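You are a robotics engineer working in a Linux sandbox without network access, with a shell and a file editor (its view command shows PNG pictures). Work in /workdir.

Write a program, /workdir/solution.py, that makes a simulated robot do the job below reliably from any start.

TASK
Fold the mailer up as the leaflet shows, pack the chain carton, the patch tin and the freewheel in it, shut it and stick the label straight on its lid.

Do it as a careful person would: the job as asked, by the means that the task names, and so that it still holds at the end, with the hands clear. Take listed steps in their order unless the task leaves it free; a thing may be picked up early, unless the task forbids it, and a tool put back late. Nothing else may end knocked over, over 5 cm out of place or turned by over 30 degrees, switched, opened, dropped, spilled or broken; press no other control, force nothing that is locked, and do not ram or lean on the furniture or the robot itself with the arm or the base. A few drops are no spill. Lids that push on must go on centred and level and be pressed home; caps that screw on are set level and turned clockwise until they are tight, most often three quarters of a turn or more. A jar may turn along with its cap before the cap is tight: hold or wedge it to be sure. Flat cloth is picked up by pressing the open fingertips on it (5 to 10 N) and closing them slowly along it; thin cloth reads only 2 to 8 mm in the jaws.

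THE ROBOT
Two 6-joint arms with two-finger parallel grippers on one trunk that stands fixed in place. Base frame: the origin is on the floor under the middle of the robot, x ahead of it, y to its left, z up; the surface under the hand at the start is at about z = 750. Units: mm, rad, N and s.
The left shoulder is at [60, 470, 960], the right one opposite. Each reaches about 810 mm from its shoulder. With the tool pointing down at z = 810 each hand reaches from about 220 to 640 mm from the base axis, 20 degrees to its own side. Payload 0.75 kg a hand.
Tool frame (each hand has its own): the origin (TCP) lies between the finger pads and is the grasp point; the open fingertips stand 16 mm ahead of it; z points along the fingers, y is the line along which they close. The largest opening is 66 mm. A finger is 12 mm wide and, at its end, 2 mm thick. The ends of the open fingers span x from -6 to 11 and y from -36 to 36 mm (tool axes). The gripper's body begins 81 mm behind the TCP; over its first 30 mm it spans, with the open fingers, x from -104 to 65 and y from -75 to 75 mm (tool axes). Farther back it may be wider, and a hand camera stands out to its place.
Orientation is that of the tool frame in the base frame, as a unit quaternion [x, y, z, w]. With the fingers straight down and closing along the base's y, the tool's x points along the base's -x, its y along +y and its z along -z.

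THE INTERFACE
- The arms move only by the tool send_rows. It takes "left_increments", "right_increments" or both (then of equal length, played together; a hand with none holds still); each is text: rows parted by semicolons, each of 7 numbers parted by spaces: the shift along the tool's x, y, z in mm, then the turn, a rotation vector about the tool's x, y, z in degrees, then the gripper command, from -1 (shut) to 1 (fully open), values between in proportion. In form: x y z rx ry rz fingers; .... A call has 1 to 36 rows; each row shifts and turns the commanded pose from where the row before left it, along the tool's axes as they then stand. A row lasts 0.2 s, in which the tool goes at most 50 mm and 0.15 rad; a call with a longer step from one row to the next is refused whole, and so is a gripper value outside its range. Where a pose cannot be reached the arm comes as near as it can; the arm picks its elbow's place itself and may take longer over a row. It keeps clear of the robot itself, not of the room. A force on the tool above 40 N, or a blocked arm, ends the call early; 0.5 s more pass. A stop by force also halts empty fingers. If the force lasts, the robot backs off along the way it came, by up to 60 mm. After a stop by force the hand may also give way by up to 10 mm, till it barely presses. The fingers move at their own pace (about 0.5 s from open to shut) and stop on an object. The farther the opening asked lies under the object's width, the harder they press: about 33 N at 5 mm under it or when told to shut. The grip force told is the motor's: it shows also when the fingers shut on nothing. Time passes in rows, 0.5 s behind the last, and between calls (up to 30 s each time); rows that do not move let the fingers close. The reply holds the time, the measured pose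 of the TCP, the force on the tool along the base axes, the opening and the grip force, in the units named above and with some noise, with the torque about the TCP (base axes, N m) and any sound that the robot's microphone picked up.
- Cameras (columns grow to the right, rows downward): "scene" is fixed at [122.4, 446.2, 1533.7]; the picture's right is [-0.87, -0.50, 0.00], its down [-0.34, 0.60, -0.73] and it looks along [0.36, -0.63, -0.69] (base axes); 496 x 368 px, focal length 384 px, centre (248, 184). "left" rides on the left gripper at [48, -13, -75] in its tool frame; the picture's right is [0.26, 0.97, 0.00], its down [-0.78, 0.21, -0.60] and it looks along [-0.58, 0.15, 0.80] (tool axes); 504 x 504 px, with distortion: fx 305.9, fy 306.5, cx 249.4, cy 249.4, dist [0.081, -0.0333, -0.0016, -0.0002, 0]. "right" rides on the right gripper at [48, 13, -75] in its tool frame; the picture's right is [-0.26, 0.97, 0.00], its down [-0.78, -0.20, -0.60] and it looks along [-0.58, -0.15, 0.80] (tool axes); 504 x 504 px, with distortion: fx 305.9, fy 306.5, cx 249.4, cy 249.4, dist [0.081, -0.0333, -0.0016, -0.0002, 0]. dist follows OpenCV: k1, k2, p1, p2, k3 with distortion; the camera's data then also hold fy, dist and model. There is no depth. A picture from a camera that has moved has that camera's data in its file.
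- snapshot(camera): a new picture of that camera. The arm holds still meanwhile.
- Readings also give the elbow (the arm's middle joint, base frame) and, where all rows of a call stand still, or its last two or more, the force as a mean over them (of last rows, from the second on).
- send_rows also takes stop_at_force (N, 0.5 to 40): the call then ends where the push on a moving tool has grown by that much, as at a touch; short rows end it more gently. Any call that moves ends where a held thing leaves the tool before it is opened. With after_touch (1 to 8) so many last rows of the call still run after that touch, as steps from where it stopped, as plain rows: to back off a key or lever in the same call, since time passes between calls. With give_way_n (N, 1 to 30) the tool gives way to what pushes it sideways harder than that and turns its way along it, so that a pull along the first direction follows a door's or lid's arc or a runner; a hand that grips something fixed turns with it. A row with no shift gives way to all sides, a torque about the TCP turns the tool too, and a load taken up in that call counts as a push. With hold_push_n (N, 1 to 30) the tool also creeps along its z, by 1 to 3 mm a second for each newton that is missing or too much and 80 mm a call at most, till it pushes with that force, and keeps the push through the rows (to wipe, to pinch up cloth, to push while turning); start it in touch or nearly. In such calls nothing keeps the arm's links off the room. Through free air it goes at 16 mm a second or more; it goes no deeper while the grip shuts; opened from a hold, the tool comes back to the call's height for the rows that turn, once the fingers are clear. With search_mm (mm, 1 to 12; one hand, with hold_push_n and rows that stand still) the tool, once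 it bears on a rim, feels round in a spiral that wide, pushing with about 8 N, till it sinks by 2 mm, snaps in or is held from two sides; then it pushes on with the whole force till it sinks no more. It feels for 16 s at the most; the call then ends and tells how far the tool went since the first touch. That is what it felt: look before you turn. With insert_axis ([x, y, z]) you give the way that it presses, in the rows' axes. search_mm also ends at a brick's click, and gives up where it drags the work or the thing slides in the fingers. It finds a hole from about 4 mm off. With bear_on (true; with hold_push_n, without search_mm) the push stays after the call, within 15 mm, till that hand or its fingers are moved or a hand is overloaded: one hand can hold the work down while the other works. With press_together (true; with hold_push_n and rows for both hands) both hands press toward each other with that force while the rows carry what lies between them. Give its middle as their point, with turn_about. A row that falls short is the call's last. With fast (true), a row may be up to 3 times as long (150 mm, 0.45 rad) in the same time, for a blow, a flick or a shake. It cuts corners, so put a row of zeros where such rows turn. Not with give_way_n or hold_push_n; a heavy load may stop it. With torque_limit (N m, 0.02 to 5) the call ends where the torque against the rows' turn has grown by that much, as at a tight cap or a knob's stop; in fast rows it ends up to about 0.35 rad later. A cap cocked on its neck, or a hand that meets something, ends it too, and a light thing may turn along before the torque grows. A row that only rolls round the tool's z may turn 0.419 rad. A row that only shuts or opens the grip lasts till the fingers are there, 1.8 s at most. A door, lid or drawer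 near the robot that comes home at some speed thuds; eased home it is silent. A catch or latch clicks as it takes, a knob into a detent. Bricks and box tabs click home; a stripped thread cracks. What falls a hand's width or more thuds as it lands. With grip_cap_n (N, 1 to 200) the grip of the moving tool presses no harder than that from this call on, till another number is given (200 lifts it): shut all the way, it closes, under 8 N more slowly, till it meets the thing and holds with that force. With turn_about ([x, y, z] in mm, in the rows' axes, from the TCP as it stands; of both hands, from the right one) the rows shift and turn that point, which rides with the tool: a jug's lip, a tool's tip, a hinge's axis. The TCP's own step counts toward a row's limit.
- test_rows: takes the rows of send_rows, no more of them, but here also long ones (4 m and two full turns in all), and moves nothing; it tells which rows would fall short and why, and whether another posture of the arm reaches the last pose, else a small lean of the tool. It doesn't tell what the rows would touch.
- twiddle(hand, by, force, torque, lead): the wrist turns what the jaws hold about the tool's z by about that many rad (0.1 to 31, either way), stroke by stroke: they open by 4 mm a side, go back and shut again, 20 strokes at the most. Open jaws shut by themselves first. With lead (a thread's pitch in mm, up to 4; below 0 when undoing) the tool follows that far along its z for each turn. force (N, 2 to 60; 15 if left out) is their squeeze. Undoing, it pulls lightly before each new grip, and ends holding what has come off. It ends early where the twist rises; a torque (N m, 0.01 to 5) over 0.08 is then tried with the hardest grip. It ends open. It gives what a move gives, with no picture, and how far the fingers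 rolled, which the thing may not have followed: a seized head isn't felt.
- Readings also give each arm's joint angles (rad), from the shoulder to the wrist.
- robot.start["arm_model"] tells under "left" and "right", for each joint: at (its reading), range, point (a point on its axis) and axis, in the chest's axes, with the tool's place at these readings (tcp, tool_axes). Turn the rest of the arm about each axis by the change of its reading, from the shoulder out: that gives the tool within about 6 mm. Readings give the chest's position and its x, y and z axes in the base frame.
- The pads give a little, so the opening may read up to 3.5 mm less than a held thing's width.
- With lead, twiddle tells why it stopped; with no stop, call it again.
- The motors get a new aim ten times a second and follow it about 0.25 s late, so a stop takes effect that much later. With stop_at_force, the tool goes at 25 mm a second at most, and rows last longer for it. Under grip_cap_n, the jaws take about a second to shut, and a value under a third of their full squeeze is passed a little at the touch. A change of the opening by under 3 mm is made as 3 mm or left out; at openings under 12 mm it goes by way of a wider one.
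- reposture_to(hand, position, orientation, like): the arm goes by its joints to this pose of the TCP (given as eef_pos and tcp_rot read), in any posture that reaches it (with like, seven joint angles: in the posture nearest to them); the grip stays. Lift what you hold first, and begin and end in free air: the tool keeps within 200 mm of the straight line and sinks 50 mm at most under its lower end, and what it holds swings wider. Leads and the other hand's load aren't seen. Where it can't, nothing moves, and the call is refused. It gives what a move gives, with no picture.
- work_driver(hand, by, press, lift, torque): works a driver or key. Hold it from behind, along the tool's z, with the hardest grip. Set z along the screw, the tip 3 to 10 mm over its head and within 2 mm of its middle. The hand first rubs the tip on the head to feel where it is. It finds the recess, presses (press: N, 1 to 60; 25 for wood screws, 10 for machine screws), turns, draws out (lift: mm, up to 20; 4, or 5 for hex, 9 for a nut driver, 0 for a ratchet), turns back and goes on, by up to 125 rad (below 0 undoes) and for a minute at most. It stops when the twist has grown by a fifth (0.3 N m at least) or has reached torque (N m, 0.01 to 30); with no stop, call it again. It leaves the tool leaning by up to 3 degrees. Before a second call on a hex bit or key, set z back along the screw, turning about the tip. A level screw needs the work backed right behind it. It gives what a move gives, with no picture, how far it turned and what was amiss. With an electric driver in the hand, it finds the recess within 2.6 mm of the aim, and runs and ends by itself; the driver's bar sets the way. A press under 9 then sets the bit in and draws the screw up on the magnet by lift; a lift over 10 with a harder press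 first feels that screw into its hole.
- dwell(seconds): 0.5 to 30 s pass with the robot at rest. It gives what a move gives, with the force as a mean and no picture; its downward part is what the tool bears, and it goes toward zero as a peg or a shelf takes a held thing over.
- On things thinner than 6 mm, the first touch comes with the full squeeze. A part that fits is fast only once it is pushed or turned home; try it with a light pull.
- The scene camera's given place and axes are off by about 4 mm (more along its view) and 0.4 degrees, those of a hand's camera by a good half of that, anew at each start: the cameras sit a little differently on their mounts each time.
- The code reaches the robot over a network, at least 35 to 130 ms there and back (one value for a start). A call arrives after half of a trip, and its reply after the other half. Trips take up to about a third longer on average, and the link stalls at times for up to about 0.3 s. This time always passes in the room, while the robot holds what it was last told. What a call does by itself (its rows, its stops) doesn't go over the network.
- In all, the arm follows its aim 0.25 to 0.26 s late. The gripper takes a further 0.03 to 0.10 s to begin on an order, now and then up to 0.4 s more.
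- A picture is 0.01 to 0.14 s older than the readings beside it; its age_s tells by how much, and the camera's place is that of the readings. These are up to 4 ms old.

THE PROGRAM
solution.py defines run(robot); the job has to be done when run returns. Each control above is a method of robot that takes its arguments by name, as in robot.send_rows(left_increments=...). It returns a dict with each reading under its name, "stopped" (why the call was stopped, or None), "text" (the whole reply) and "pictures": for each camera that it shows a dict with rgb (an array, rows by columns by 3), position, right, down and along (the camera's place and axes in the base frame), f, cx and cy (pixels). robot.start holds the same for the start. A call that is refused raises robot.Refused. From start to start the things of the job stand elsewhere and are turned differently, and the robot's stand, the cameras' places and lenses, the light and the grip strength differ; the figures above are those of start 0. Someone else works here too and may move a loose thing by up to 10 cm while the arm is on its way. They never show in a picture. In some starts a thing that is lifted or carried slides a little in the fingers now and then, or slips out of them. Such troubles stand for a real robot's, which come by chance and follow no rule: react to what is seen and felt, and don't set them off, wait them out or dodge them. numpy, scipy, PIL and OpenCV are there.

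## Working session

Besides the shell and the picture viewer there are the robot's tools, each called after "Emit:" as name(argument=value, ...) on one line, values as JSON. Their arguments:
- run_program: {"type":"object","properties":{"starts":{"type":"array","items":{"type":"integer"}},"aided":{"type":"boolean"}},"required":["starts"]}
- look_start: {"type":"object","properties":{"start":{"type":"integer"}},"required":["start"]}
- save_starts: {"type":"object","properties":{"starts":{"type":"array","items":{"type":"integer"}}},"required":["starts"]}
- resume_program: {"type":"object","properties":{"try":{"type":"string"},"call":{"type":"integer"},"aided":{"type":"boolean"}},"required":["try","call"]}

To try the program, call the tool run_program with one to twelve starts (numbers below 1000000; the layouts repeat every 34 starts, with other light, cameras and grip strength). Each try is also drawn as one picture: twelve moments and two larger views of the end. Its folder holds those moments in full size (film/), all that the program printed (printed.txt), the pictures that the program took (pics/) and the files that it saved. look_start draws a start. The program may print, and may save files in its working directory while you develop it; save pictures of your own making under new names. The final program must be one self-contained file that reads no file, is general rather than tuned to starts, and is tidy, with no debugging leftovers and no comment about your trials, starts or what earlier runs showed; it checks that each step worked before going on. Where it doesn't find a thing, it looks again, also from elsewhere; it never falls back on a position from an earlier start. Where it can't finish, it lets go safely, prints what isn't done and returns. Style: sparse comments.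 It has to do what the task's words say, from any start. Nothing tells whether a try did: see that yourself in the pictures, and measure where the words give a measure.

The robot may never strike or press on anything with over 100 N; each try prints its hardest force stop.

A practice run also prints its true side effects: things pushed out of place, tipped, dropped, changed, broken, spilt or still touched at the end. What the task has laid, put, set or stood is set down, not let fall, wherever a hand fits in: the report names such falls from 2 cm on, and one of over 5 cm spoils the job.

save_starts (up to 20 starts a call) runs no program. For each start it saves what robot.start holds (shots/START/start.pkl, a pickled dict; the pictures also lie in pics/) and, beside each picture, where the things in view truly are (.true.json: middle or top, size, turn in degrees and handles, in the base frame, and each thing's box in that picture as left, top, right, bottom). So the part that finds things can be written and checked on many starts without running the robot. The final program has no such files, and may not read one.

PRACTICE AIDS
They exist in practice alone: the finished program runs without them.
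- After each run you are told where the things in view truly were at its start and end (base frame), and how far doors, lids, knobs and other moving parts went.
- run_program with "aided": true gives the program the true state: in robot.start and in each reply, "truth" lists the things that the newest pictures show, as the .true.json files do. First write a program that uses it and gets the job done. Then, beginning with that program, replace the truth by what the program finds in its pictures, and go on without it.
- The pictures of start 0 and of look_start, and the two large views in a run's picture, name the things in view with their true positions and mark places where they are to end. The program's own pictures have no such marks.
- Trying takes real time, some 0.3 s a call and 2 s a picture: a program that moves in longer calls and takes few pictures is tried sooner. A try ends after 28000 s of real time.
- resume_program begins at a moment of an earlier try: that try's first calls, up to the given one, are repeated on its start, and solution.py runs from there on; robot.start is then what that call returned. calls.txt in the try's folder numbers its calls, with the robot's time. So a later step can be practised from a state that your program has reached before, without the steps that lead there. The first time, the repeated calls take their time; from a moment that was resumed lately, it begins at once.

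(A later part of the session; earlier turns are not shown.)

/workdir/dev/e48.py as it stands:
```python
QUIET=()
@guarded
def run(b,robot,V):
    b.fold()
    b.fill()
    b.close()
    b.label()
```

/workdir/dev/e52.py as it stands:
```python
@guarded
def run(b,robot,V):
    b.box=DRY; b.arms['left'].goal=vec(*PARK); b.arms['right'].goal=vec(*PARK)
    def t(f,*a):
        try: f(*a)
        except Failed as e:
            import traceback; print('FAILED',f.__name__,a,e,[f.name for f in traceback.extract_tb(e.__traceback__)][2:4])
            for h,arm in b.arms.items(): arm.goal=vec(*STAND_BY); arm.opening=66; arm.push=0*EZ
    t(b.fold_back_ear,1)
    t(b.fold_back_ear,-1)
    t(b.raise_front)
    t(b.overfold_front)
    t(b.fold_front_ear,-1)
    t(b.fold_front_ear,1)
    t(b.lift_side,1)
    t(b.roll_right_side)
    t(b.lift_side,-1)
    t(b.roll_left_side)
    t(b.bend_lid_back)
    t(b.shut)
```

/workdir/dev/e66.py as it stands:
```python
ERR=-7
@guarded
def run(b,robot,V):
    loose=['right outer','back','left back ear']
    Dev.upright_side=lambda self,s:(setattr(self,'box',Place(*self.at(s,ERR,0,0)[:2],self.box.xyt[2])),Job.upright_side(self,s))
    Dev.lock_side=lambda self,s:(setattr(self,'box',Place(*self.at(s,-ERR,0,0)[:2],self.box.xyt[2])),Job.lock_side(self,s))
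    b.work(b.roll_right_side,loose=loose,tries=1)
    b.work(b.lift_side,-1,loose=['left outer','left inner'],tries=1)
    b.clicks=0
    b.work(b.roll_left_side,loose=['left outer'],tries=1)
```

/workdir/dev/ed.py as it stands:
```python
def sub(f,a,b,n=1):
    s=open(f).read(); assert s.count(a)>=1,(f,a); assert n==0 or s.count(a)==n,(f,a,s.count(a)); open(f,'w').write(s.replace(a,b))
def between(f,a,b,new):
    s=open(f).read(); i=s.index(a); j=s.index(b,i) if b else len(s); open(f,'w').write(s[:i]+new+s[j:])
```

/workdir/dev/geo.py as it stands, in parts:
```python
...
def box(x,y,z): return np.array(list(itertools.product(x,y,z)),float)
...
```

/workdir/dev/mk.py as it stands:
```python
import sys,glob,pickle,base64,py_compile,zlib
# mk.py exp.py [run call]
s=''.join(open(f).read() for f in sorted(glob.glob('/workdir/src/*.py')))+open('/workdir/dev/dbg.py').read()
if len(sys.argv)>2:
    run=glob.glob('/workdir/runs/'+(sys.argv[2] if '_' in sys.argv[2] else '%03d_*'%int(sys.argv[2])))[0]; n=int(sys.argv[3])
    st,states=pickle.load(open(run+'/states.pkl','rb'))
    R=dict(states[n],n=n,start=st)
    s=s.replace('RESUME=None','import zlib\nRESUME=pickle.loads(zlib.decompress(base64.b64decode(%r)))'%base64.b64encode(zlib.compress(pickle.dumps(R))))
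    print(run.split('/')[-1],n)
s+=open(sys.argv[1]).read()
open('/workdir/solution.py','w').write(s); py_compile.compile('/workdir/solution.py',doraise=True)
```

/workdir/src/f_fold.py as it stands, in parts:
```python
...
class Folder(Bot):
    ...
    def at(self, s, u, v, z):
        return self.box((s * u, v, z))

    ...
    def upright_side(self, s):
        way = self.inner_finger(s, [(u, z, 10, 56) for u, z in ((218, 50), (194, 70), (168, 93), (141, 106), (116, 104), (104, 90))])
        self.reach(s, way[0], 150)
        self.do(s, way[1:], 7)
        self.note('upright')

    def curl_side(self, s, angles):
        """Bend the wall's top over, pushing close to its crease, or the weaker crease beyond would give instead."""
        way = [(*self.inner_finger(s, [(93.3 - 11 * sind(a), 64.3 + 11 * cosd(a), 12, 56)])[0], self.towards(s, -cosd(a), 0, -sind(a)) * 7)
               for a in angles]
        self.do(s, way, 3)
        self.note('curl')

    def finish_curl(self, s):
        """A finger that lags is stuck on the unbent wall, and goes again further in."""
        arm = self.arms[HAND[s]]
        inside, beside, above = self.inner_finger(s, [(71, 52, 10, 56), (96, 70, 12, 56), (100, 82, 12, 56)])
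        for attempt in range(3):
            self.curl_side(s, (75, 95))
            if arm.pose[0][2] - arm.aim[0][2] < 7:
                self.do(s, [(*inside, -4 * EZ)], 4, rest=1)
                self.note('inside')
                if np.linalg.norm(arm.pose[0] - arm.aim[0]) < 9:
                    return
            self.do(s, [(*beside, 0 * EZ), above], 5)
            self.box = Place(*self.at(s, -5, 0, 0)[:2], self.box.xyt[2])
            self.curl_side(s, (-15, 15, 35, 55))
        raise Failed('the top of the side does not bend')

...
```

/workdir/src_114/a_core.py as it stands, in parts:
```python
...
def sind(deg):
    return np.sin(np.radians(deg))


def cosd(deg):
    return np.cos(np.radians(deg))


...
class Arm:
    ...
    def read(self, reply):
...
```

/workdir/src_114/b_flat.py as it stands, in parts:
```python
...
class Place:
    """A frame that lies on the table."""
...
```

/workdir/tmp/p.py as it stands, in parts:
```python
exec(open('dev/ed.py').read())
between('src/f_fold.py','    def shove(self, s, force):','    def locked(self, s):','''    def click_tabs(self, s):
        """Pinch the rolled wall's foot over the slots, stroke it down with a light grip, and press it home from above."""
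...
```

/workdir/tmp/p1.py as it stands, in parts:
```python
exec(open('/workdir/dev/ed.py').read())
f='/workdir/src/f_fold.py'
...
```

```bash
cd /workdir && grep -E "curl|upright|inside|squeezed|==|push" runs/119_start198/notes.txt | cut -c1-160 | head -40
```

```text
237 == t670 v1 s0.22 err [-2.5 -1.  -0.5] RI-7 | [341 -37 753 y-84 t1] BW88 FW88 LBE88 LFE88 RIW13 
239 upright r [133.4  -2.   83. ] e[ 1.9 -0.5 -2.2] F[ 6 -6  2] w56 [341 -37 753 y-84 t1] LBE88 LFE88 RBE100 RFE89 RIW17 ROW84 RWT4 
241 curl r [109.6   0.1  66.9] e[-2.1  1.5  2.1] F[ 8 -6 12] w56 [340 -36 751 y-84 t0] LBE89 LFE88 RBE100 RFE90 RIW35 RLW-4 ROW90 RWT48 
243 curl r [110.   -0.3  56.5] e[ 0.3  1.1 -1. ] F[ 1 -1  6] w56 [340 -36 751 y-84 t0] LBE89 LFE88 RBE100 RFE90 RIW27 ROW89 RWT94 
244 inside r [99.8 -1.2 46.1] e[ 1.2  0.3 -1.1] F[ 4 -5  4] w56 [340 -36 751 y-84 t0] LBE89 LFE88 RBE94 RFE90 RIW36 ROW88 RWT95 
246 curl r [87.5  0.7 39.5] e[-2.4  2.4  2.3] F[ 3 -4  3] w53 [341 -37 752 y-84 t0] LBE88 LFE88 RBE92 RFE90 RIW38 ROW89 RWT98 
248 squeezed r [87.1 -1.9 21.3] e[0.1 2.1 2.3] F[-7  4 -3] w16 [339 -40 752 y-84 t0] LBE87 LFE88 RBE90 RFE89 RIW96 ROW89 RWT75 
253 push r [90.  -1.4 18.2] e[2.  2.6 0.2] F[-4  3 18] w9 [342 -38 752 y-83 t0] LBE87 LFE88 RBE90 RFE90 RIW98 ROW90 RWT82 
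256 push r [91.6 -2.1 67.9] e[ 3.6  1.9 -0.1] F[ 0  4 29] w0 [342 -39 752 y-83 t0] LBE87 LFE88 RBE90 RFE90 RIW92 ROW90 RWT87 
264 == t743 v1 s0.23 err [-0.4  1.9 -0.5]  | [342 -39 751 y-84 t0] BW89 FW88 LFE88 RBE90 RFE90 RIW93 ROW90 RWT88 
277 == t785 v1 s0.20 err [-0.9  2.4  0. ]  | [344 -41 751 y-85 t0] BW89 FW88 LIW9 RBE90 RFE90 RIW93 ROW90 RWT88 
279 upright l [-134.9    1.3   84.9] e[-3.4  2.8 -0.3] F[-9 -4  2] w56 [344 -41 751 y-85 t0] LFE90 LIW12 LOW81 LWT12 RBE90 RFE90 RIW93 ROW90 RWT88 
280 curl l [-111.7   -0.8   67.1] e[-0.   0.6  2.3] F[-8 -3  7] w56 [344 -41 751 y-85 t0] LBE92 LFE90 LIW20 LOW90 LWT57 RBE90 RFE90 RIW93 ROW90 RWT88 
281 curl l [-111.1   -0.2   57. ] e[-1.4  1.2 -0.6] F[-2 -2  6] w56 [344 -41 751 y-85 t0] LBE92 LFE90 LIW17 LOW89 LWT98 RBE90 RFE90 RIW93 ROW90 RWT88 
282 inside l [-99.6   1.7  48.3] e[-1.   3.2  1.1] F[-9 -3  5] w56 [344 -41 751 y-85 t0] LBE92 LFE90 LIW26 LOW89 LWT98 RBE90 RFE90 RIW93 ROW90 RWT88 
284 curl l [-89.3   1.6  40.8] e[0.5 3.3 3.6] F[-5 -3  4] w53 [344 -41 751 y-85 t0] LBE92 LFE90 LIW38 LOW89 LWT98 RBE90 RFE90 RIW93 ROW90 RWT88 
286 squeezed l [-86.2  -1.1  22.5] e[0.8 2.9 3.5] F[10  4 -2] w18 [343 -38 751 y-84 t0] LBE89 LFE89 LIW89 LOW89 LWT80 RBE90 RFE90 RIW92 ROW90 RWT88 
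291 push l [-90.4  -0.6  19.1] e[-2.4  3.4  1.1] F[ 7  3 18] w9 [343 -39 751 y-85 t0] LBE90 LFE90 LIW100 LOW90 LWT81 RBE90 RFE90 RIW92 ROW90 RWT89 heard: click,
294 push l [-91.1  -0.5  67.5] e[-3.   3.5 -0.5] F[11  6 32] w0 [343 -39 751 y-85 t0] LBE90 LFE90 LIW90 LOW90 LWT91 RBE90 RFE90 RIW92 ROW90 RWT89 
298 == t844 v1 s0.23 err [-0.4  0.4  0.3] LI+5 | [343 -39 751 y-85 t0] BW89 FW89 LIW88 RBE90 RFE90 RIW92 ROW90 RWT89 
```

```bash
cd /workdir && sed -i 's/^ERR=-7/ERR=-12/' dev/e66.py && python dev/mk.py dev/e66.py 114_start198 228
```

```text
114_start198 228
```

Emit:
resume_program(try="114_start198", call=228, aided=true)

```text
start 198: the program ran to its end; ended at 895 s after 92 calls; force stops 0; side effects: spares box right side is still touched; spares box right inner is still touched; picture: runs/120_start198/film.png
truly, at the start (base frame, mm): mailer middle [322.0, -151.0, 751.0], turned -88.0 degrees; chain carton middle [511.0, 102.0, 759.0], turned -170.0 degrees; mailer inside top [326.0, -150.0, 753.0], turned -88.0 degrees; patch tin middle [308.0, 213.0, 758.0], turned 15.0 degrees; freewheel middle [404.0, 311.0, 758.0], turned -5.0 degrees; label middle [433.0, -515.0, 825.0], turned -71.0 degrees; mailer right back ear middle [412.0, -263.0, 751.0], turned to 0.0 degrees (shut 90.0, open 0.0); mailer right outer wall middle [326.0, -276.0, 751.0], turned to -0.0 degrees (shut 90.0, open 0.0); mailer right wall top middle [327.0, -310.0, 751.0], turned to 0.0 degrees (shut 90.0, open 0.0); mailer right lid wing middle [500.0, -250.0, 751.0], turned to 0.0 degrees (shut 90.0, open 0.0); mailer back wall middle [410.0, -148.0, 751.0], turned to -0.0 degrees (shut 90.0, open 0.0); mailer right inner wall middle [328.0,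 -345.0, 751.0], turned to 0.0 degrees (shut 90.0, open 0.0); mailer lid middle [496.0, -145.0, 751.0], turned to -0.0 degrees (shut 90.0, open 0.0); mailer right front ear middle [239.0, -268.0, 751.0], turned to -0.0 degrees (shut 90.0, open 0.0); mailer front wall middle [234.0, -153.0, 751.0], turned to 0.0 degrees (shut 90.0, open 0.0); mailer tuck flap middle [579.0, -142.0, 751.0], turned to -0.0 degrees (shut 90.0, open 0.0)
truly, at the end (base frame, mm): mailer middle [342.0, -29.0, 751.0], turned -91.0 degrees; chain carton middle [508.0, 267.0, 759.0], turned -89.0 degrees; mailer inside top [346.0, -29.0, 753.0], turned -91.0 degrees; patch tin middle [595.0, 298.0, 758.0], turned -1.0 degrees; freewheel middle [404.0, 311.0, 758.0], turned -5.0 degrees; label middle [433.0, -515.0, 825.0], turned -71.0 degrees; mailer right front ear middle [309.0, -118.0, 782.0], turned to 89.6 degrees (shut 90.0, open 0.0); mailer right wall top middle [341.0, -118.0, 814.0], turned to 90.0 degrees (shut 90.0, open 0.0); mailer right inner wall middle [341.0, -115.0, 783.0], turned to 90.5 degrees (shut 90.0, open 0.0); mailer right outer wall middle [340.0, -122.0, 783.0], turned to 90.1 degrees (shut 90.0, open 0.0); mailer right back ear middle [372.0, -119.0, 782.0], turned to 89.6 degrees (shut 90.0, open 0.0); mailer front wall middle [285.0, -28.0, 783.0], turned to 89.2 degrees (shut 90.0, open 0.0); mailer right lid wing middle [399.0, -135.0, 870.0], turned to -1.2 degrees (shut 90.0, open 0.0); mailer back wall middle [399.0, -30.0, 783.0], turned to 89.2 degrees (shut 90.0, open 0.0); mailer lid middle [401.0, -30.0, 869.0], turned to -0.6 degrees (shut 90.0, open 0.0); mailer left wall top middle [344.0, 62.0, 814.0], turned to 93.8 degrees (shut 90.0, open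 0.0)
truly, parts that move: mailer right back ear turns from 90 (shut) to 0 (open) degrees: 0 at the start, 0 to 99.5 on the way, 89.6 at the end; mailer right outer wall turns from 90 (shut) to 0 (open) degrees: -0 at the start, -0 to 90.4 on the way, 90.1 at the end; mailer right wall top turns from 90 (shut) to 0 (open) degrees: 0 at the start, 0 to 98.2 on the way, 90 at the end; mailer right lid wing turns from 90 (shut) to 0 (open) degrees: 0 at the start, -5.9 to 0.3 on the way, -1.2 at the end; mailer back wall turns from 90 (shut) to 0 (open) degrees: -0 at the start, -0 to 92.4 on the way, 89.2 at the end; mailer right inner wall turns from 90 (shut) to 0 (open) degrees: 0 at the start, 0 to 110.3 on the way, 90.5 at the end; mailer lid turns from 90 (shut) to 0 (open) degrees: -0 at the start, -1.1 to -0 on the way, -0.6 at the end; mailer right front ear turns from 90 (shut) to 0 (open) degrees: -0 at the start, -0 to 90.1 on the way, 89.6 at the end
END 320 894.6 [342 -29 751 y-91 t0] BW89 FW89 LFE90 LIW86 RBE90 RFE90 RIW90 ROW90 RWT90
```

```bash
cd /workdir && grep -E "curl|upright|inside|squeezed|==|push" runs/120_start198/notes.txt | cut -c1-160 | head -24
```

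```text
237 == t671 v1 s0.23 err [-2.5 -2.  -0.3] RI-7 | [341 -37 753 y-84 t1] BW88 FW88 LBE88 LFE88 RIW13 
239 upright r [133.   -1.   83.3] e[ 1.4  0.5 -1.9] F[ 7 -6  2] w56 [341 -37 753 y-84 t1] LBE88 LFE88 RBE100 RFE89 RIW17 ROW87 RWT4 
241 curl r [110.7   0.4  66.3] e[-1.   1.8  1.5] F[10 -6  8] w55 [340 -35 751 y-84 t0] LBE90 LFE88 RBE100 RFE90 RIW40 RLW-3 ROW90 RWT49 
243 curl r [110.4   0.1  55.4] e[ 0.7  1.5 -2.2] F[ 2 -3  6] w56 [340 -35 751 y-84 t0] LBE89 LFE88 RBE100 RFE90 RIW32 ROW90 RWT88 
244 inside r [99.4 -1.1 45.2] e[ 0.8  0.4 -2. ] F[ 5 -6  4] w56 [340 -35 752 y-84 t0] LBE89 LFE88 RBE96 RFE90 RIW36 ROW88 RWT91 
246 curl r [87.1  0.9 39.1] e[-2.7  2.6  1.9] F[ 3 -3  3] w53 [341 -37 752 y-84 t0] LBE88 LFE88 RBE92 RFE90 RIW39 ROW89 RWT98 
248 squeezed r [87.1 -0.3 20.7] e[0.1 3.7 1.7] F[-9  6 -3] w16 [340 -39 752 y-84 t0] LBE88 LFE88 RBE90 RFE89 RIW96 ROW89 RWT75 
253 push r [90.  -0.5 17.4] e[ 2.   3.5 -0.6] F[-5  5 18] w9 [342 -39 752 y-83 t0] LBE88 LFE88 RBE90 RFE90 RIW100 ROW90 RWT80 heard: click, click
256 push r [90.4 -1.7 67.8] e[ 2.4  2.3 -0.2] F[-2  4 30] w0 [341 -39 752 y-83 t0] LBE88 LFE88 RBE90 RFE90 RIW90 ROW90 RWT91 
264 == t743 v1 s0.23 err [-0.5  1.9 -0. ]  | [342 -39 751 y-84 t0] BW88 FW88 LFE88 RBE90 RFE90 RIW90 ROW90 RWT91 
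278 == t776 v2 s0.21 err [-1.1 -1.1 -0.7]  | [339 -25 751 y-90 t0] RBE90 RFE90 RIW91 ROW90 RWT88 
283 == t787 v1 s0.20 err [ 0.4 -0.6 -0.2] LID-5 | [339 -28 751 y-90 t0] BW88 FW88 LFE88 RBE90 RFE90 RIW92 ROW90 RWT89 
299 == t832 v2 s0.15 err [-0.1  1.4  0.3] LID-5 LB-6 | [341 -29 751 y-91 t0] BW88 FW88 LBE91 LFE90 LIW10 RBE90 RIW91 ROW90 RWT89 
301 upright l [-133.1    0.3   85.7] e[-1.5  1.8  0.5] F[-9 -5  1] w56 [341 -29 751 y-91 t0] FW88 LBE91 LFE90 LIW13 LOW87 LWT8 RBE90 RIW91 ROW90 RWT89 
302 curl l [-110.7    0.4   66.2] e[0.9 1.8 1.4] F[-9 -3  4] w56 [341 -29 751 y-91 t0] FW88 LBE91 LFE90 LIW23 LOW90 LWT61 RBE90 RIW91 ROW90 RWT89 
303 curl l [-110.3    0.4   56.8] e[-0.6  1.8 -0.7] F[0 0 6] w56 [341 -29 751 y-91 t0] FW88 LBE91 LFE90 LIW21 LOW90 LWT88 RBE90 RIW91 ROW90 RWT89 
304 inside l [-99.7  -0.5  46. ] e[-1.1  1.  -1.2] F[-9 -4  4] w56 [341 -29 751 y-91 t0] FW88 LBE91 LFE90 LIW23 LOW90 LWT99 RBE90 RIW91 ROW90 RWT89 
306 curl l [-86.5   1.4  40.6] e[3.4 3.1 3.4] F[-4 -4  3] w53 [341 -29 751 y-91 t0] FW88 LBE91 LFE90 LIW34 LOW90 LWT99 RBE90 RIW91 ROW90 RWT89 
308 squeezed l [-85.8   0.8  23.1] e[1.2 4.8 4.1] F[ 6  4 -4] w16 [342 -29 752 y-91 t0] BW88 FW88 LBE90 LFE89 LIW93 LOW89 LWT77 RBE90 RIW91 ROW90 RWT89 
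313 push l [-89.7  -0.5  19. ] e[-1.7  3.5  1. ] F[ 7  4 18] w9 [342 -29 751 y-91 t0] FW89 LBE90 LFE90 LIW100 LOW90 LWT80 RBE90 RIW90 ROW90 RWT90 
316 push l [-88.5  -0.1  67.5] e[-0.5  3.9 -0.5] F[11  8 25] w0 [342 -29 751 y-91 t0] FW89 LBE90 LFE90 LIW86 LOW90 LWT93 RBE90 RIW90 ROW90 RWT90 
320 == t894 v1 s0.19 err [-0.1  0.4 -0.4] LI+8 | [342 -29 751 y-91 t0] BW89 FW89 LFE90 LIW86 RBE90 RFE90 RIW90 ROW90 RWT90 
```

```bash
cd /workdir/src && cat > ../tmp/ed1.py <<'EOF'
exec(open('/workdir/dev/ed.py').read())
sub('f_fold.py','((218, 50), (194, 70), (168, 93), (141, 106), (116, 104), (104, 90))','((218, 50), (193, 70), (166, 93), (138, 106), (112, 104), (99, 90))')
sub('f_fold.py','(93.3 - 11 * sind(a), 64.3 + 11 * cosd(a), 12, 56)','(88 - 11 * sind(a), 64.3 + 11 * cosd(a), 12, 56)')
sub('f_fold.py','[(71, 52, 10, 56), (96, 70, 12, 56), (100, 82, 12, 56)]','[(68, 52, 10, 56), (90, 70, 12, 56), (92, 82, 12, 56)]')
sub('f_fold.py','self.box = Place(*self.at(s, -5, 0, 0)[:2], self.box.xyt[2])','self.box = Place(*self.at(s, -8, 0, 0)[:2], self.box.xyt[2])')
EOF
python ../tmp/ed1.py && cd .. && python dev/mk.py dev/e52.py && python dev/dry.py 19 345 -25 -90 2>&1 | tail -3 | cut -c1-200; python dev/mk.py dev/e48.py
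```

```text
DRY t(b.roll_right_side) | self.do(s, [(p,), (None, None, Non -> r:rail|right inner 4
DRY t(b.roll_right_side) | self.do(-1, [(*self.about_back(gri -> r:rail|right inner 4 l:rail|r:rail 11
DRY t(b.shut) | self.do(s, [(*self.side_grip(s, 'l -> l:rail|left wing -1
```

Emit:
run_program(starts=[204,213,232,215,216,217,218,219,220,221,236,237], aided=true)

```text
start 204: the program ran to its end; ended at 1460 s after 528 calls; force stops 0; side effects: none; picture: runs/121_start204/film.png
truly, at the start (base frame, mm): mailer middle [431.0, -256.0, 751.0], turned -90.0 degrees; chain carton middle [341.0, 152.0, 759.0], turned -83.0 degrees; mailer inside top [435.0, -256.0, 753.0], turned -90.0 degrees; patch tin middle [535.0, 88.0, 758.0], turned 38.0 degrees; freewheel middle [519.0, -25.0, 758.0], turned 11.0 degrees; label middle [598.0, -476.0, 825.0], turned -91.0 degrees; mailer left inner wall middle [431.0, -62.0, 751.0], turned to 0.0 degrees (shut 90.0, open 0.0); mailer right outer wall middle [432.0, -381.0, 751.0], turned to -0.0 degrees (shut 90.0, open 0.0); mailer right wall top middle [432.0, -416.0, 751.0], turned to 0.0 degrees (shut 90.0, open 0.0); mailer right inner wall middle [432.0, -450.0, 751.0], turned to 0.0 degrees (shut 90.0, open 0.0); mailer right front ear middle [345.0, -371.0, 751.0], turned to -0.0 degrees (shut 90.0, open 0.0); mailer left wall top middle [431.0, -96.0, 751.0], turned to 0.0 degrees (shut 90.0, open 0.0); mailer right back ear middle [518.0, -371.0, 751.0], turned to 0.0 degrees (shut 90.0, open 0.0); mailer left front ear middle [345.0, -141.0, 751.0], turned to -0.0 degrees (shut 90.0, open 0.0); mailer left outer wall middle [431.0, -131.0, 751.0], turned to -0.0 degrees (shut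 90.0, open 0.0); mailer front wall middle [344.0, -256.0, 751.0], turned to 0.0 degrees (shut 90.0, open 0.0)
truly, at the end (base frame, mm): mailer middle [385.0, -29.0, 751.0], turned -90.0 degrees; label middle [391.0, -50.0, 814.0], turned -89.0 degrees; mailer right wall top middle [386.0, -120.0, 815.0], turned to 90.3 degrees (shut 90.0, open 0.0); mailer right outer wall middle [386.0, -123.0, 783.0], turned to 89.6 degrees (shut 90.0, open 0.0); mailer right lid wing middle [387.0, -112.0, 789.0], turned to 89.0 degrees (shut 90.0, open 0.0); mailer right inner wall middle [386.0, -116.0, 783.0], turned to 89.0 degrees (shut 90.0, open 0.0); mailer left wall top middle [385.0, 61.0, 815.0], turned to 84.7 degrees (shut 90.0, open 0.0); mailer left outer wall middle [385.0, 64.0, 783.0], turned to 89.6 degrees (shut 90.0, open 0.0); mailer left inner wall middle [385.0, 57.0, 784.0], turned to 94.6 degrees (shut 90.0, open 0.0); mailer lid middle [386.0, -29.0, 812.0], turned to 91.5 degrees (shut 90.0, open 0.0); mailer front wall middle [329.0, -30.0, 783.0], turned to 89.4 degrees (shut 90.0, open 0.0); mailer tuck flap middle [332.0, -30.0, 782.0], turned to 88.1 degrees (shut 90.0, open 0.0); mailer back wall middle [441.0, -29.0, 783.0], turned to 90.9 degrees (shut 90.0, open 0.0); label feeder middle [640.0, -477.0, 787.0], turned -91.0 degrees
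truly, parts that move: mailer left inner wall turns from 90 (shut) to 0 (open) degrees: 0 at the start, -0.1 to 111.5 on the way, 94.6 at the end; mailer right outer wall turns from 90 (shut) to 0 (open) degrees: -0 at the start, -0.1 to 91 on the way, 89.6 at the end; mailer right wall top turns from 90 (shut) to 0 (open) degrees: 0 at the start, -0.6 to 98.2 on the way, 90.3 at the end; mailer right inner wall turns from 90 (shut) to 0 (open) degrees: 0 at the start, -0.1 to 104.5 on the way, 89 at the end; mailer right front ear turns from 90 (shut) to 0 (open) degrees: -0 at the start, -54.8 to 155.1 on the way, 89.5 at the end; mailer left wall top turns from 90 (shut) to 0 (open) degrees: 0 at the start, -0.1 to 98.9 on the way, 84.7 at the end; mailer right back ear turns from 90 (shut) to 0 (open) degrees: 0 at the start, -0.1 to 172 on the way, 89.5 at the end; mailer left front ear turns from 90 (shut) to 0 (open) degrees: -0 at the start, -55.9 to 150.6 on the way, 89.5 at the end
END 528 1459.8 [385 -29 751 y-90 t0] BW91 FW89 LIW95 LOW90 LWT85 L92 RIW89 RLW89 ROW90 RWT90 TF88

start 213: the program ran to its end; ended at 1352 s after 501 calls; force stops 1, the hardest at 40 N; side effects: none; picture: runs/121_start213/film.png
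truly, at the start (base frame, mm): mailer middle [317.0, -195.0, 751.0], turned -67.0 degrees; chain carton middle [437.0, 179.0, 759.0], turned 87.0 degrees; mailer inside top [320.0, -193.0, 753.0], turned -67.0 degrees; patch tin middle [600.0, 212.0, 758.0], turned 48.0 degrees; freewheel middle [271.0, 243.0, 758.0], turned 180.0 degrees; label middle [492.0, -417.0, 825.0], turned -124.0 degrees; mailer back wall middle [398.0, -160.0, 751.0], turned to -0.0 degrees (shut 90.0, open 0.0); mailer right outer wall middle [365.0, -310.0, 751.0], turned to -0.0 degrees (shut 90.0, open 0.0); mailer right back ear middle [441.0, -267.0, 751.0], turned to 0.0 degrees (shut 90.0, open 0.0); mailer front wall middle [236.0, -229.0, 751.0], turned to 0.0 degrees (shut 90.0, open 0.0); mailer right wall top middle [379.0, -342.0, 751.0], turned to 0.0 degrees (shut 90.0, open 0.0); mailer right front ear middle [281.0, -334.0, 751.0], turned to -0.0 degrees (shut 90.0, open 0.0); mailer lid middle [478.0, -127.0, 751.0], turned to -0.0 degrees (shut 90.0, open 0.0); mailer right inner wall middle [392.0, -374.0, 751.0], turned to 0.0 degrees (shut 90.0, open 0.0); mailer right lid wing middle [519.0, -224.0, 751.0], turned to 0.0 degrees (shut 90.0, open 0.0); mailer left back ear middle [352.0, -55.0, 751.0], turned to 0.0 degrees (shut 90.0, open 0.0)
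truly, at the end (base frame, mm): mailer middle [380.0, -29.0, 751.0], turned -91.0 degrees; label middle [381.0, -48.0, 814.0], turned -91.0 degrees; mailer right wall top middle [378.0, -119.0, 815.0], turned to 84.2 degrees (shut 90.0, open 0.0); mailer right outer wall middle [378.0, -122.0, 783.0], turned to 89.6 degrees (shut 90.0, open 0.0); mailer right inner wall middle [379.0, -115.0, 784.0], turned to 95.2 degrees (shut 90.0, open 0.0); mailer right lid wing middle [380.0, -111.0, 789.0], turned to 89.0 degrees (shut 90.0, open 0.0); mailer left wall top middle [382.0, 62.0, 815.0], turned to 86.3 degrees (shut 90.0, open 0.0); mailer left outer wall middle [382.0, 65.0, 783.0], turned to 89.6 degrees (shut 90.0, open 0.0); mailer left inner wall middle [382.0, 58.0, 784.0], turned to 93.0 degrees (shut 90.0, open 0.0); mailer left lid wing middle [383.0, 50.0, 789.0], turned to 98.1 degrees (shut 90.0, open 0.0); mailer lid middle [381.0, -29.0, 812.0], turned to 91.5 degrees (shut 90.0, open 0.0); mailer front wall middle [323.0, -28.0, 783.0], turned to 89.4 degrees (shut 90.0, open 0.0); mailer tuck flap middle [326.0, -28.0, 782.0], turned to 88.1 degrees (shut 90.0, open 0.0); mailer back wall middle [436.0, -30.0, 783.0], turned to 90.9 degrees (shut 90.0, open 0.0); label feeder middle [526.0, -440.0, 787.0], turned -124.0 degrees
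truly, parts that move: mailer back wall turns from 90 (shut) to 0 (open) degrees: -0 at the start, -0 to 92.4 on the way, 90.9 at the end; mailer right outer wall turns from 90 (shut) to 0 (open) degrees: -0 at the start, -0 to 91 on the way, 89.6 at the end; mailer right back ear turns from 90 (shut) to 0 (open) degrees: 0 at the start, -0.1 to 172 on the way, 89.5 at the end; mailer front wall turns from 90 (shut) to 0 (open) degrees: 0 at the start, 0 to 153.7 on the way, 89.4 at the end; mailer right wall top turns from 90 (shut) to 0 (open) degrees: 0 at the start, 0 to 98.7 on the way, 84.2 at the end; mailer right front ear turns from 90 (shut) to 0 (open) degrees: -0 at the start, -54.5 to 153.6 on the way, 89.5 at the end; mailer lid turns from 90 (shut) to 0 (open) degrees: -0 at the start, -29.6 to 91.5 on the way, 91.5 at the end; mailer right inner wall turns from 90 (shut) to 0 (open) degrees: 0 at the start, 0 to 109.8 on the way, 95.2 at the end
!! 35 lay_out (): the chain carton is no longer where it was
END 501 1351.5 [380 -29 751 y-91 t0] BW91 FW89 LIW93 LLW98 LOW90 LWT86 L92 RIW95 RLW89 ROW90 RWT84 TF88

start 232: the program ran to its end; ended at 1546 s after 610 calls; force stops 0; side effects: spares label is still touched; picture: runs/121_start232/film.png
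truly, at the start (base frame, mm): mailer middle [322.0, -151.0, 751.0], turned -88.0 degrees; chain carton middle [511.0, 102.0, 759.0], turned -170.0 degrees; mailer inside top [326.0, -151.0, 753.0], turned -88.0 degrees; patch tin middle [308.0, 213.0, 758.0], turned 15.0 degrees; freewheel middle [404.0, 311.0, 758.0], turned -5.0 degrees; label middle [433.0, -515.0, 825.0], turned -71.0 degrees; mailer right outer wall middle [326.0, -276.0, 751.0], turned to -0.0 degrees (shut 90.0, open 0.0); mailer right back ear middle [412.0, -263.0, 751.0], turned to 0.0 degrees (shut 90.0, open 0.0); mailer back wall middle [410.0, -148.0, 751.0], turned to -0.0 degrees (shut 90.0, open 0.0); mailer left inner wall middle [316.0, 43.0, 751.0], turned to 0.0 degrees (shut 90.0, open 0.0); mailer right wall top middle [327.0, -310.0, 751.0], turned to 0.0 degrees (shut 90.0, open 0.0); mailer left wall top middle [317.0, 9.0, 751.0], turned to 0.0 degrees (shut 90.0, open 0.0); mailer right front ear middle [239.0, -268.0, 751.0], turned to -0.0 degrees (shut 90.0, open 0.0); mailer right inner wall middle [328.0, -345.0, 751.0], turned to 0.0 degrees (shut 90.0, open 0.0); mailer front wall middle [234.0, -153.0, 751.0], turned to 0.0 degrees (shut 90.0, open 0.0); mailer right lid wing middle [500.0, -250.0, 751.0], turned to 0.0 degrees (shut 90.0, open 0.0)
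truly, at the end (base frame, mm): label middle [381.0, -41.0, 877.0], turned -75.0 degrees; mailer lid middle [376.0, -22.0, 812.0], turned to 91.5 degrees (shut 90.0, open 0.0); mailer front wall middle [321.0, -36.0, 783.0], turned to 89.3 degrees (shut 90.0, open 0.0); mailer tuck flap middle [324.0, -36.0, 782.0], turned to 88.1 degrees (shut 90.0, open 0.0); mailer right wall top middle [399.0, -109.0, 814.0], turned to 92.6 degrees (shut 90.0, open 0.0); mailer right lid wing middle [398.0, -101.0, 789.0], turned to 89.0 degrees (shut 90.0, open 0.0); mailer right front ear middle [368.0, -117.0, 782.0], turned to 89.5 degrees (shut 90.0, open 0.0); mailer left wall top middle [353.0, 65.0, 815.0], turned to 87.9 degrees (shut 90.0, open 0.0); mailer right inner wall middle [398.0, -105.0, 783.0], turned to 86.7 degrees (shut 90.0, open 0.0); mailer right outer wall middle [399.0, -112.0, 783.0], turned to 89.6 degrees (shut 90.0, open 0.0); mailer left lid wing middle [357.0, 55.0, 789.0], turned to 98.2 degrees (shut 90.0, open 0.0); mailer back wall middle [430.0, -8.0, 783.0], turned to 90.9 degrees (shut 90.0, open 0.0); mailer left inner wall middle [354.0, 62.0, 784.0], turned to 91.4 degrees (shut 90.0, open 0.0); mailer left outer wall middle [352.0, 69.0, 783.0], turned to 89.6 degrees (shut 90.0, open 0.0)
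truly, parts that move: mailer right outer wall turns from 90 (shut) to 0 (open) degrees: -0 at the start, -0 to 91 on the way, 89.6 at the end; mailer right back ear turns from 90 (shut) to 0 (open) degrees: 0 at the start, -0.1 to 172 on the way, 89.5 at the end; mailer back wall turns from 90 (shut) to 0 (open) degrees: -0 at the start, -0 to 92.2 on the way, 90.9 at the end; mailer left inner wall turns from 90 (shut) to 0 (open) degrees: 0 at the start, 0 to 110.2 on the way, 91.4 at the end; mailer right wall top turns from 90 (shut) to 0 (open) degrees: 0 at the start, -48.8 to 98 on the way, 92.6 at the end; mailer left wall top turns from 90 (shut) to 0 (open) degrees: 0 at the start, -0.1 to 99.2 on the way, 87.9 at the end; mailer right front ear turns from 90 (shut) to 0 (open) degrees: -0 at the start, -52.8 to 154.4 on the way, 89.5 at the end; mailer right inner wall turns from 90 (shut) to 0 (open) degrees: 0 at the start, -11.4 to 111.7 on the way, 86.7 at the end
!! 221 lift_side (1,): the right outer has sprung back
!! 248 lift_side (1,): the right outer has sprung back
!! 444 pack ('chain carton',): the chain carton has slipped out
!! 574 stick_label (): the right hand cannot reach [373. -44. 898.] [ 1.3  0.9  1.1 -1.   1.7 -3. ]
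!! 586 stick_label (): the right hand cannot reach [373. -45. 898.] [ 1.3  0.9  1.1 -1.   1.7 -3. ]
!! 598 stick_label (): the right hand cannot reach [372. -44. 898.] [ 1.3  0.9  1.1 -1.   1.7 -3. ]
!! 610 stick_label (): the right hand cannot reach [373. -45. 898.] [ 1.3  0.9  1.1 -1.   1.7 -3. ]
FAILED 610 the right hand cannot reach [373. -45. 898.] [ 1.3  0.9  1.1 -1.   1.7 -3. ] ['label', 'work', 'stick_label']
END 610 1545.5 [376 -22 751 y-75 t0] BW91 FW89 LIW91 LLW98 LOW90 LWT88 L92 RIW87 ROW90 RWT93 TF88

start 215: the program ran to its end; ended at 1491 s after 559 calls; force stops 0; side effects: none; picture: runs/121_start215/film.png
truly, at the start (base frame, mm): mailer middle [331.0, -121.0, 751.0], turned -123.0 degrees; chain carton middle [504.0, 131.0, 759.0], turned 36.0 degrees; mailer inside top [334.0, -123.0, 753.0], turned -123.0 degrees; patch tin middle [378.0, 319.0, 758.0], turned -6.0 degrees; freewheel middle [378.0, 174.0, 758.0], turned -16.0 degrees; label middle [430.0, -452.0, 825.0], turned -61.0 degrees; mailer back wall middle [405.0, -169.0, 751.0], turned to -0.0 degrees (shut 90.0, open 0.0); mailer right back ear middle [341.0, -265.0, 751.0], turned to 0.0 degrees (shut 90.0, open 0.0); mailer lid middle [477.0, -216.0, 751.0], turned to -0.0 degrees (shut 90.0, open 0.0); mailer right lid wing middle [420.0, -305.0, 751.0], turned to 0.0 degrees (shut 90.0, open 0.0); mailer left front ear middle [321.0, 22.0, 751.0], turned to -0.0 degrees (shut 90.0, open 0.0); mailer left inner wall middle [436.0, 42.0, 751.0], turned to 0.0 degrees (shut 90.0, open 0.0); mailer right outer wall middle [263.0, -226.0, 751.0], turned to -0.0 degrees (shut 90.0, open 0.0); mailer left wall top middle [418.0, 13.0, 751.0], turned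 to 0.0 degrees (shut 90.0, open 0.0); mailer left outer wall middle [399.0, -16.0, 751.0], turned to -0.0 degrees (shut 90.0, open 0.0); mailer right wall top middle [244.0, -255.0, 751.0], turned to 0.0 degrees (shut 90.0, open 0.0)
truly, at the end (base frame, mm): label middle [384.0, -47.0, 814.0], turned -91.0 degrees; mailer right wall top middle [383.0, -121.0, 815.0], turned to 89.1 degrees (shut 90.0, open 0.0); mailer right outer wall middle [383.0, -124.0, 783.0], turned to 89.6 degrees (shut 90.0, open 0.0); mailer right lid wing middle [385.0, -113.0, 789.0], turned to 89.0 degrees (shut 90.0, open 0.0); mailer right inner wall middle [383.0, -117.0, 784.0], turned to 90.2 degrees (shut 90.0, open 0.0); mailer left wall top middle [388.0, 60.0, 815.0], turned to 81.6 degrees (shut 90.0, open 0.0); label feeder middle [466.0, -432.0, 787.0], turned -60.0 degrees; mailer left outer wall middle [388.0, 63.0, 783.0], turned to 89.6 degrees (shut 90.0, open 0.0); mailer left inner wall middle [388.0, 56.0, 785.0], turned to 97.7 degrees (shut 90.0, open 0.0); mailer lid middle [386.0, -31.0, 812.0], turned to 91.5 degrees (shut 90.0, open 0.0); mailer front wall middle [329.0, -29.0, 783.0], turned to 89.4 degrees (shut 90.0, open 0.0); mailer tuck flap middle [332.0, -29.0, 782.0], turned to 88.1 degrees (shut 90.0, open 0.0); mailer back wall middle [442.0, -32.0, 783.0], turned to 90.9 degrees (shut 90.0, open 0.0); mailer leaflet middle [775.0, -126.0, 883.0], turned -89.0 degrees
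truly, parts that move: mailer back wall turns from 90 (shut) to 0 (open) degrees: -0 at the start, -0.1 to 91.2 on the way, 90.9 at the end; mailer right back ear turns from 90 (shut) to 0 (open) degrees: 0 at the start, -0.1 to 172 on the way, 89.5 at the end; mailer lid turns from 90 (shut) to 0 (open) degrees: -0 at the start, -30.3 to 91.5 on the way, 91.5 at the end; mailer right lid wing turns from 90 (shut) to 0 (open) degrees: 0 at the start, -5.2 to 106.7 on the way, 89 at the end; mailer left front ear turns from 90 (shut) to 0 (open) degrees: -0 at the start, -57.2 to 152.7 on the way, 89.5 at the end; mailer left inner wall turns from 90 (shut) to 0 (open) degrees: 0 at the start, 0 to 110.8 on the way, 97.7 at the end; mailer right outer wall turns from 90 (shut) to 0 (open) degrees: -0 at the start, -0.1 to 91 on the way, 89.6 at the end; mailer left wall top turns from 90 (shut) to 0 (open) degrees: 0 at the start, -0.1 to 99.9 on the way, 81.6 at the end
!! 31 lay_out (): the freewheel is no longer where it was
!! 385 pack ('freewheel',): the freewheel has slipped out
END 559 1491.3 [385 -29 751 y-91 t0] BW91 FW89 LIW98 LOW90 LWT82 L92 RIW90 RLW89 ROW90 RWT89 TF88

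start 216: the program ran to its end; ended at 1482 s after 581 calls; force stops 1, the hardest at 40 N; side effects: none; picture: runs/121_start216/film.png
truly, at the start (base frame, mm): mailer middle [306.0, -210.0, 751.0], turned -58.0 degrees; chain carton middle [537.0, 195.0, 759.0], turned -149.0 degrees; mailer inside top [310.0, -207.0, 753.0], turned -58.0 degrees; patch tin middle [308.0, 220.0, 758.0], turned -173.0 degrees; freewheel middle [250.0, 81.0, 758.0], turned -179.0 degrees; label middle [311.0, -612.0, 825.0], turned -70.0 degrees; mailer left lid wing middle [399.0, -28.0, 751.0], turned to 0.0 degrees (shut 90.0, open 0.0); mailer left back ear middle [319.0, -66.0, 751.0], turned to 0.0 degrees (shut 90.0, open 0.0); mailer left wall top middle [222.0, -74.0, 751.0], turned to 0.0 degrees (shut 90.0, open 0.0); mailer left outer wall middle [240.0, -103.0, 751.0], turned to -0.0 degrees (shut 90.0, open 0.0); mailer left inner wall middle [204.0, -45.0, 751.0], turned to 0.0 degrees (shut 90.0, open 0.0); mailer lid middle [455.0, -118.0, 751.0], turned to -0.0 degrees (shut 90.0, open 0.0); mailer back wall middle [381.0, -163.0, 751.0], turned to -0.0 degrees (shut 90.0, open 0.0); mailer tuck flap middle [525.0, -74.0, 751.0], turned to -0.0 degrees (shut 90.0, open 0.0); mailer right outer wall middle [372.0, -316.0, 751.0], turned to -0.0 degrees (shut 90.0, open 0.0); mailer right wall top middle [390.0, -345.0, 751.0], turned to 0.0 degrees (shut 90.0, open 0.0)
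truly, at the end (base frame, mm): mailer middle [382.0, -25.0, 751.0], turned -90.0 degrees; label middle [387.0, -45.0, 814.0], turned -90.0 degrees; mailer right wall top middle [382.0, -115.0, 815.0], turned to 83.8 degrees (shut 90.0, open 0.0); mailer right outer wall middle [382.0, -118.0, 783.0], turned to 89.6 degrees (shut 90.0, open 0.0); mailer right inner wall middle [382.0, -111.0, 784.0], turned to 95.5 degrees (shut 90.0, open 0.0); mailer right lid wing middle [383.0, -107.0, 789.0], turned to 89.0 degrees (shut 90.0, open 0.0); mailer left wall top middle [382.0, 66.0, 815.0], turned to 83.2 degrees (shut 90.0, open 0.0); mailer left outer wall middle [382.0, 69.0, 783.0], turned to 89.6 degrees (shut 90.0, open 0.0); mailer left inner wall middle [382.0, 62.0, 784.0], turned to 96.1 degrees (shut 90.0, open 0.0); mailer lid middle [383.0, -25.0, 812.0], turned to 91.5 degrees (shut 90.0, open 0.0); mailer front wall middle [325.0, -24.0, 783.0], turned to 89.4 degrees (shut 90.0, open 0.0); mailer tuck flap middle [328.0, -24.0, 782.0], turned to 88.1 degrees (shut 90.0, open 0.0); mailer back wall middle [438.0, -25.0, 783.0], turned to 90.9 degrees (shut 90.0, open 0.0); label feeder middle [352.0, -598.0, 787.0], turned -70.0 degrees; mailer leaflet middle [718.0, -211.0, 883.0], turned -91.0 degrees
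truly, parts that move: mailer left lid wing turns from 90 (shut) to 0 (open) degrees: 0 at the start, 0 to 163.7 on the way, 97.7 at the end; mailer left back ear turns from 90 (shut) to 0 (open) degrees: 0 at the start, -0.1 to 172 on the way, 89.5 at the end; mailer left wall top turns from 90 (shut) to 0 (open) degrees: 0 at the start, -0.2 to 98.5 on the way, 83.2 at the end; mailer left outer wall turns from 90 (shut) to 0 (open) degrees: -0 at the start, -0 to 90.4 on the way, 89.6 at the end; mailer left inner wall turns from 90 (shut) to 0 (open) degrees: 0 at the start, 0 to 107.1 on the way, 96.1 at the end; mailer lid turns from 90 (shut) to 0 (open) degrees: -0 at the start, -29.7 to 91.5 on the way, 91.5 at the end; mailer back wall turns from 90 (shut) to 0 (open) degrees: -0 at the start, -0.1 to 91.2 on the way, 90.9 at the end; mailer tuck flap turns from 90 (shut) to 0 (open) degrees: -0 at the start, -2.8 to 115.6 on the way, 88.1 at the end
!! 535 stick_label (): stopped in row 1 (right hand): the force on the tool passed its limit at 40 N (the readings are from after the stop); the commanded pose is now the measured one
END 581 1482.4 [382 -25 751 y-90 t0] BW91 FW89 LIW96 LOW90 LWT83 L92 RIW96 RLW89 ROW90 RWT84 TF88

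start 217: the program ran to its end; ended at 1312 s after 493 calls; force stops 0; side effects: none; picture: runs/121_start217/film.png
truly, at the start (base frame, mm): mailer middle [328.0, -123.0, 751.0], turned -129.0 degrees; chain carton middle [601.0, 176.0, 759.0], turned 9.0 degrees; mailer inside top [331.0, -125.0, 753.0], turned -129.0 degrees; patch tin middle [479.0, 222.0, 758.0], turned -48.0 degrees; freewheel middle [565.0, 57.0, 758.0], turned 53.0 degrees; label middle [590.0, -471.0, 825.0], turned -57.0 degrees; mailer back wall middle [396.0, -178.0, 751.0], turned to -0.0 degrees (shut 90.0, open 0.0); mailer right back ear middle [323.0, -266.0, 751.0], turned to 0.0 degrees (shut 90.0, open 0.0); mailer lid middle [463.0, -233.0, 751.0], turned to -0.0 degrees (shut 90.0, open 0.0); mailer left front ear middle [333.0, 21.0, 751.0], turned to -0.0 degrees (shut 90.0, open 0.0); mailer right outer wall middle [249.0, -220.0, 751.0], turned to -0.0 degrees (shut 90.0, open 0.0); mailer right lid wing middle [397.0, -315.0, 751.0], turned to 0.0 degrees (shut 90.0, open 0.0); mailer right wall top middle [227.0, -247.0, 751.0], turned to 0.0 degrees (shut 90.0, open 0.0); mailer left back ear middle [468.0, -88.0, 751.0], turned to 0.0 degrees (shut 90.0, open 0.0); mailer left inner wall middle [451.0, 28.0, 751.0], turned to 0.0 degrees (shut 90.0, open 0.0); mailer front wall middle [260.0, -67.0, 751.0], turned to 0.0 degrees (shut 90.0, open 0.0)
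truly, at the end (base frame, mm): mailer middle [379.0, -29.0, 751.0], turned -90.0 degrees; label middle [381.0, -53.0, 814.0], turned -90.0 degrees; mailer right wall top middle [379.0, -120.0, 815.0], turned to 88.0 degrees (shut 90.0, open 0.0); mailer right outer wall middle [379.0, -123.0, 783.0], turned to 89.6 degrees (shut 90.0, open 0.0); mailer right lid wing middle [380.0, -112.0, 789.0], turned to 89.0 degrees (shut 90.0, open 0.0); mailer right inner wall middle [379.0, -116.0, 784.0], turned to 91.3 degrees (shut 90.0, open 0.0); mailer left wall top middle [380.0, 61.0, 814.0], turned to 94.5 degrees (shut 90.0, open 0.0); mailer left outer wall middle [380.0, 64.0, 783.0], turned to 89.6 degrees (shut 90.0, open 0.0); mailer left inner wall middle [380.0, 57.0, 783.0], turned to 84.9 degrees (shut 90.0, open 0.0); mailer left lid wing middle [381.0, 50.0, 789.0], turned to 95.6 degrees (shut 90.0, open 0.0); mailer lid middle [380.0, -29.0, 812.0], turned to 91.5 degrees (shut 90.0, open 0.0); mailer front wall middle [322.0, -29.0, 783.0], turned to 89.4 degrees (shut 90.0, open 0.0); mailer tuck flap middle [326.0, -29.0, 782.0], turned to 88.1 degrees (shut 90.0, open 0.0); mailer back wall middle [435.0, -30.0, 783.0], turned to 90.9 degrees (shut 90.0, open 0.0); label feeder middle [624.0, -449.0, 787.0], turned -57.0 degrees; mailer leaflet middle [775.0, -116.0, 883.0], turned -87.0 degrees
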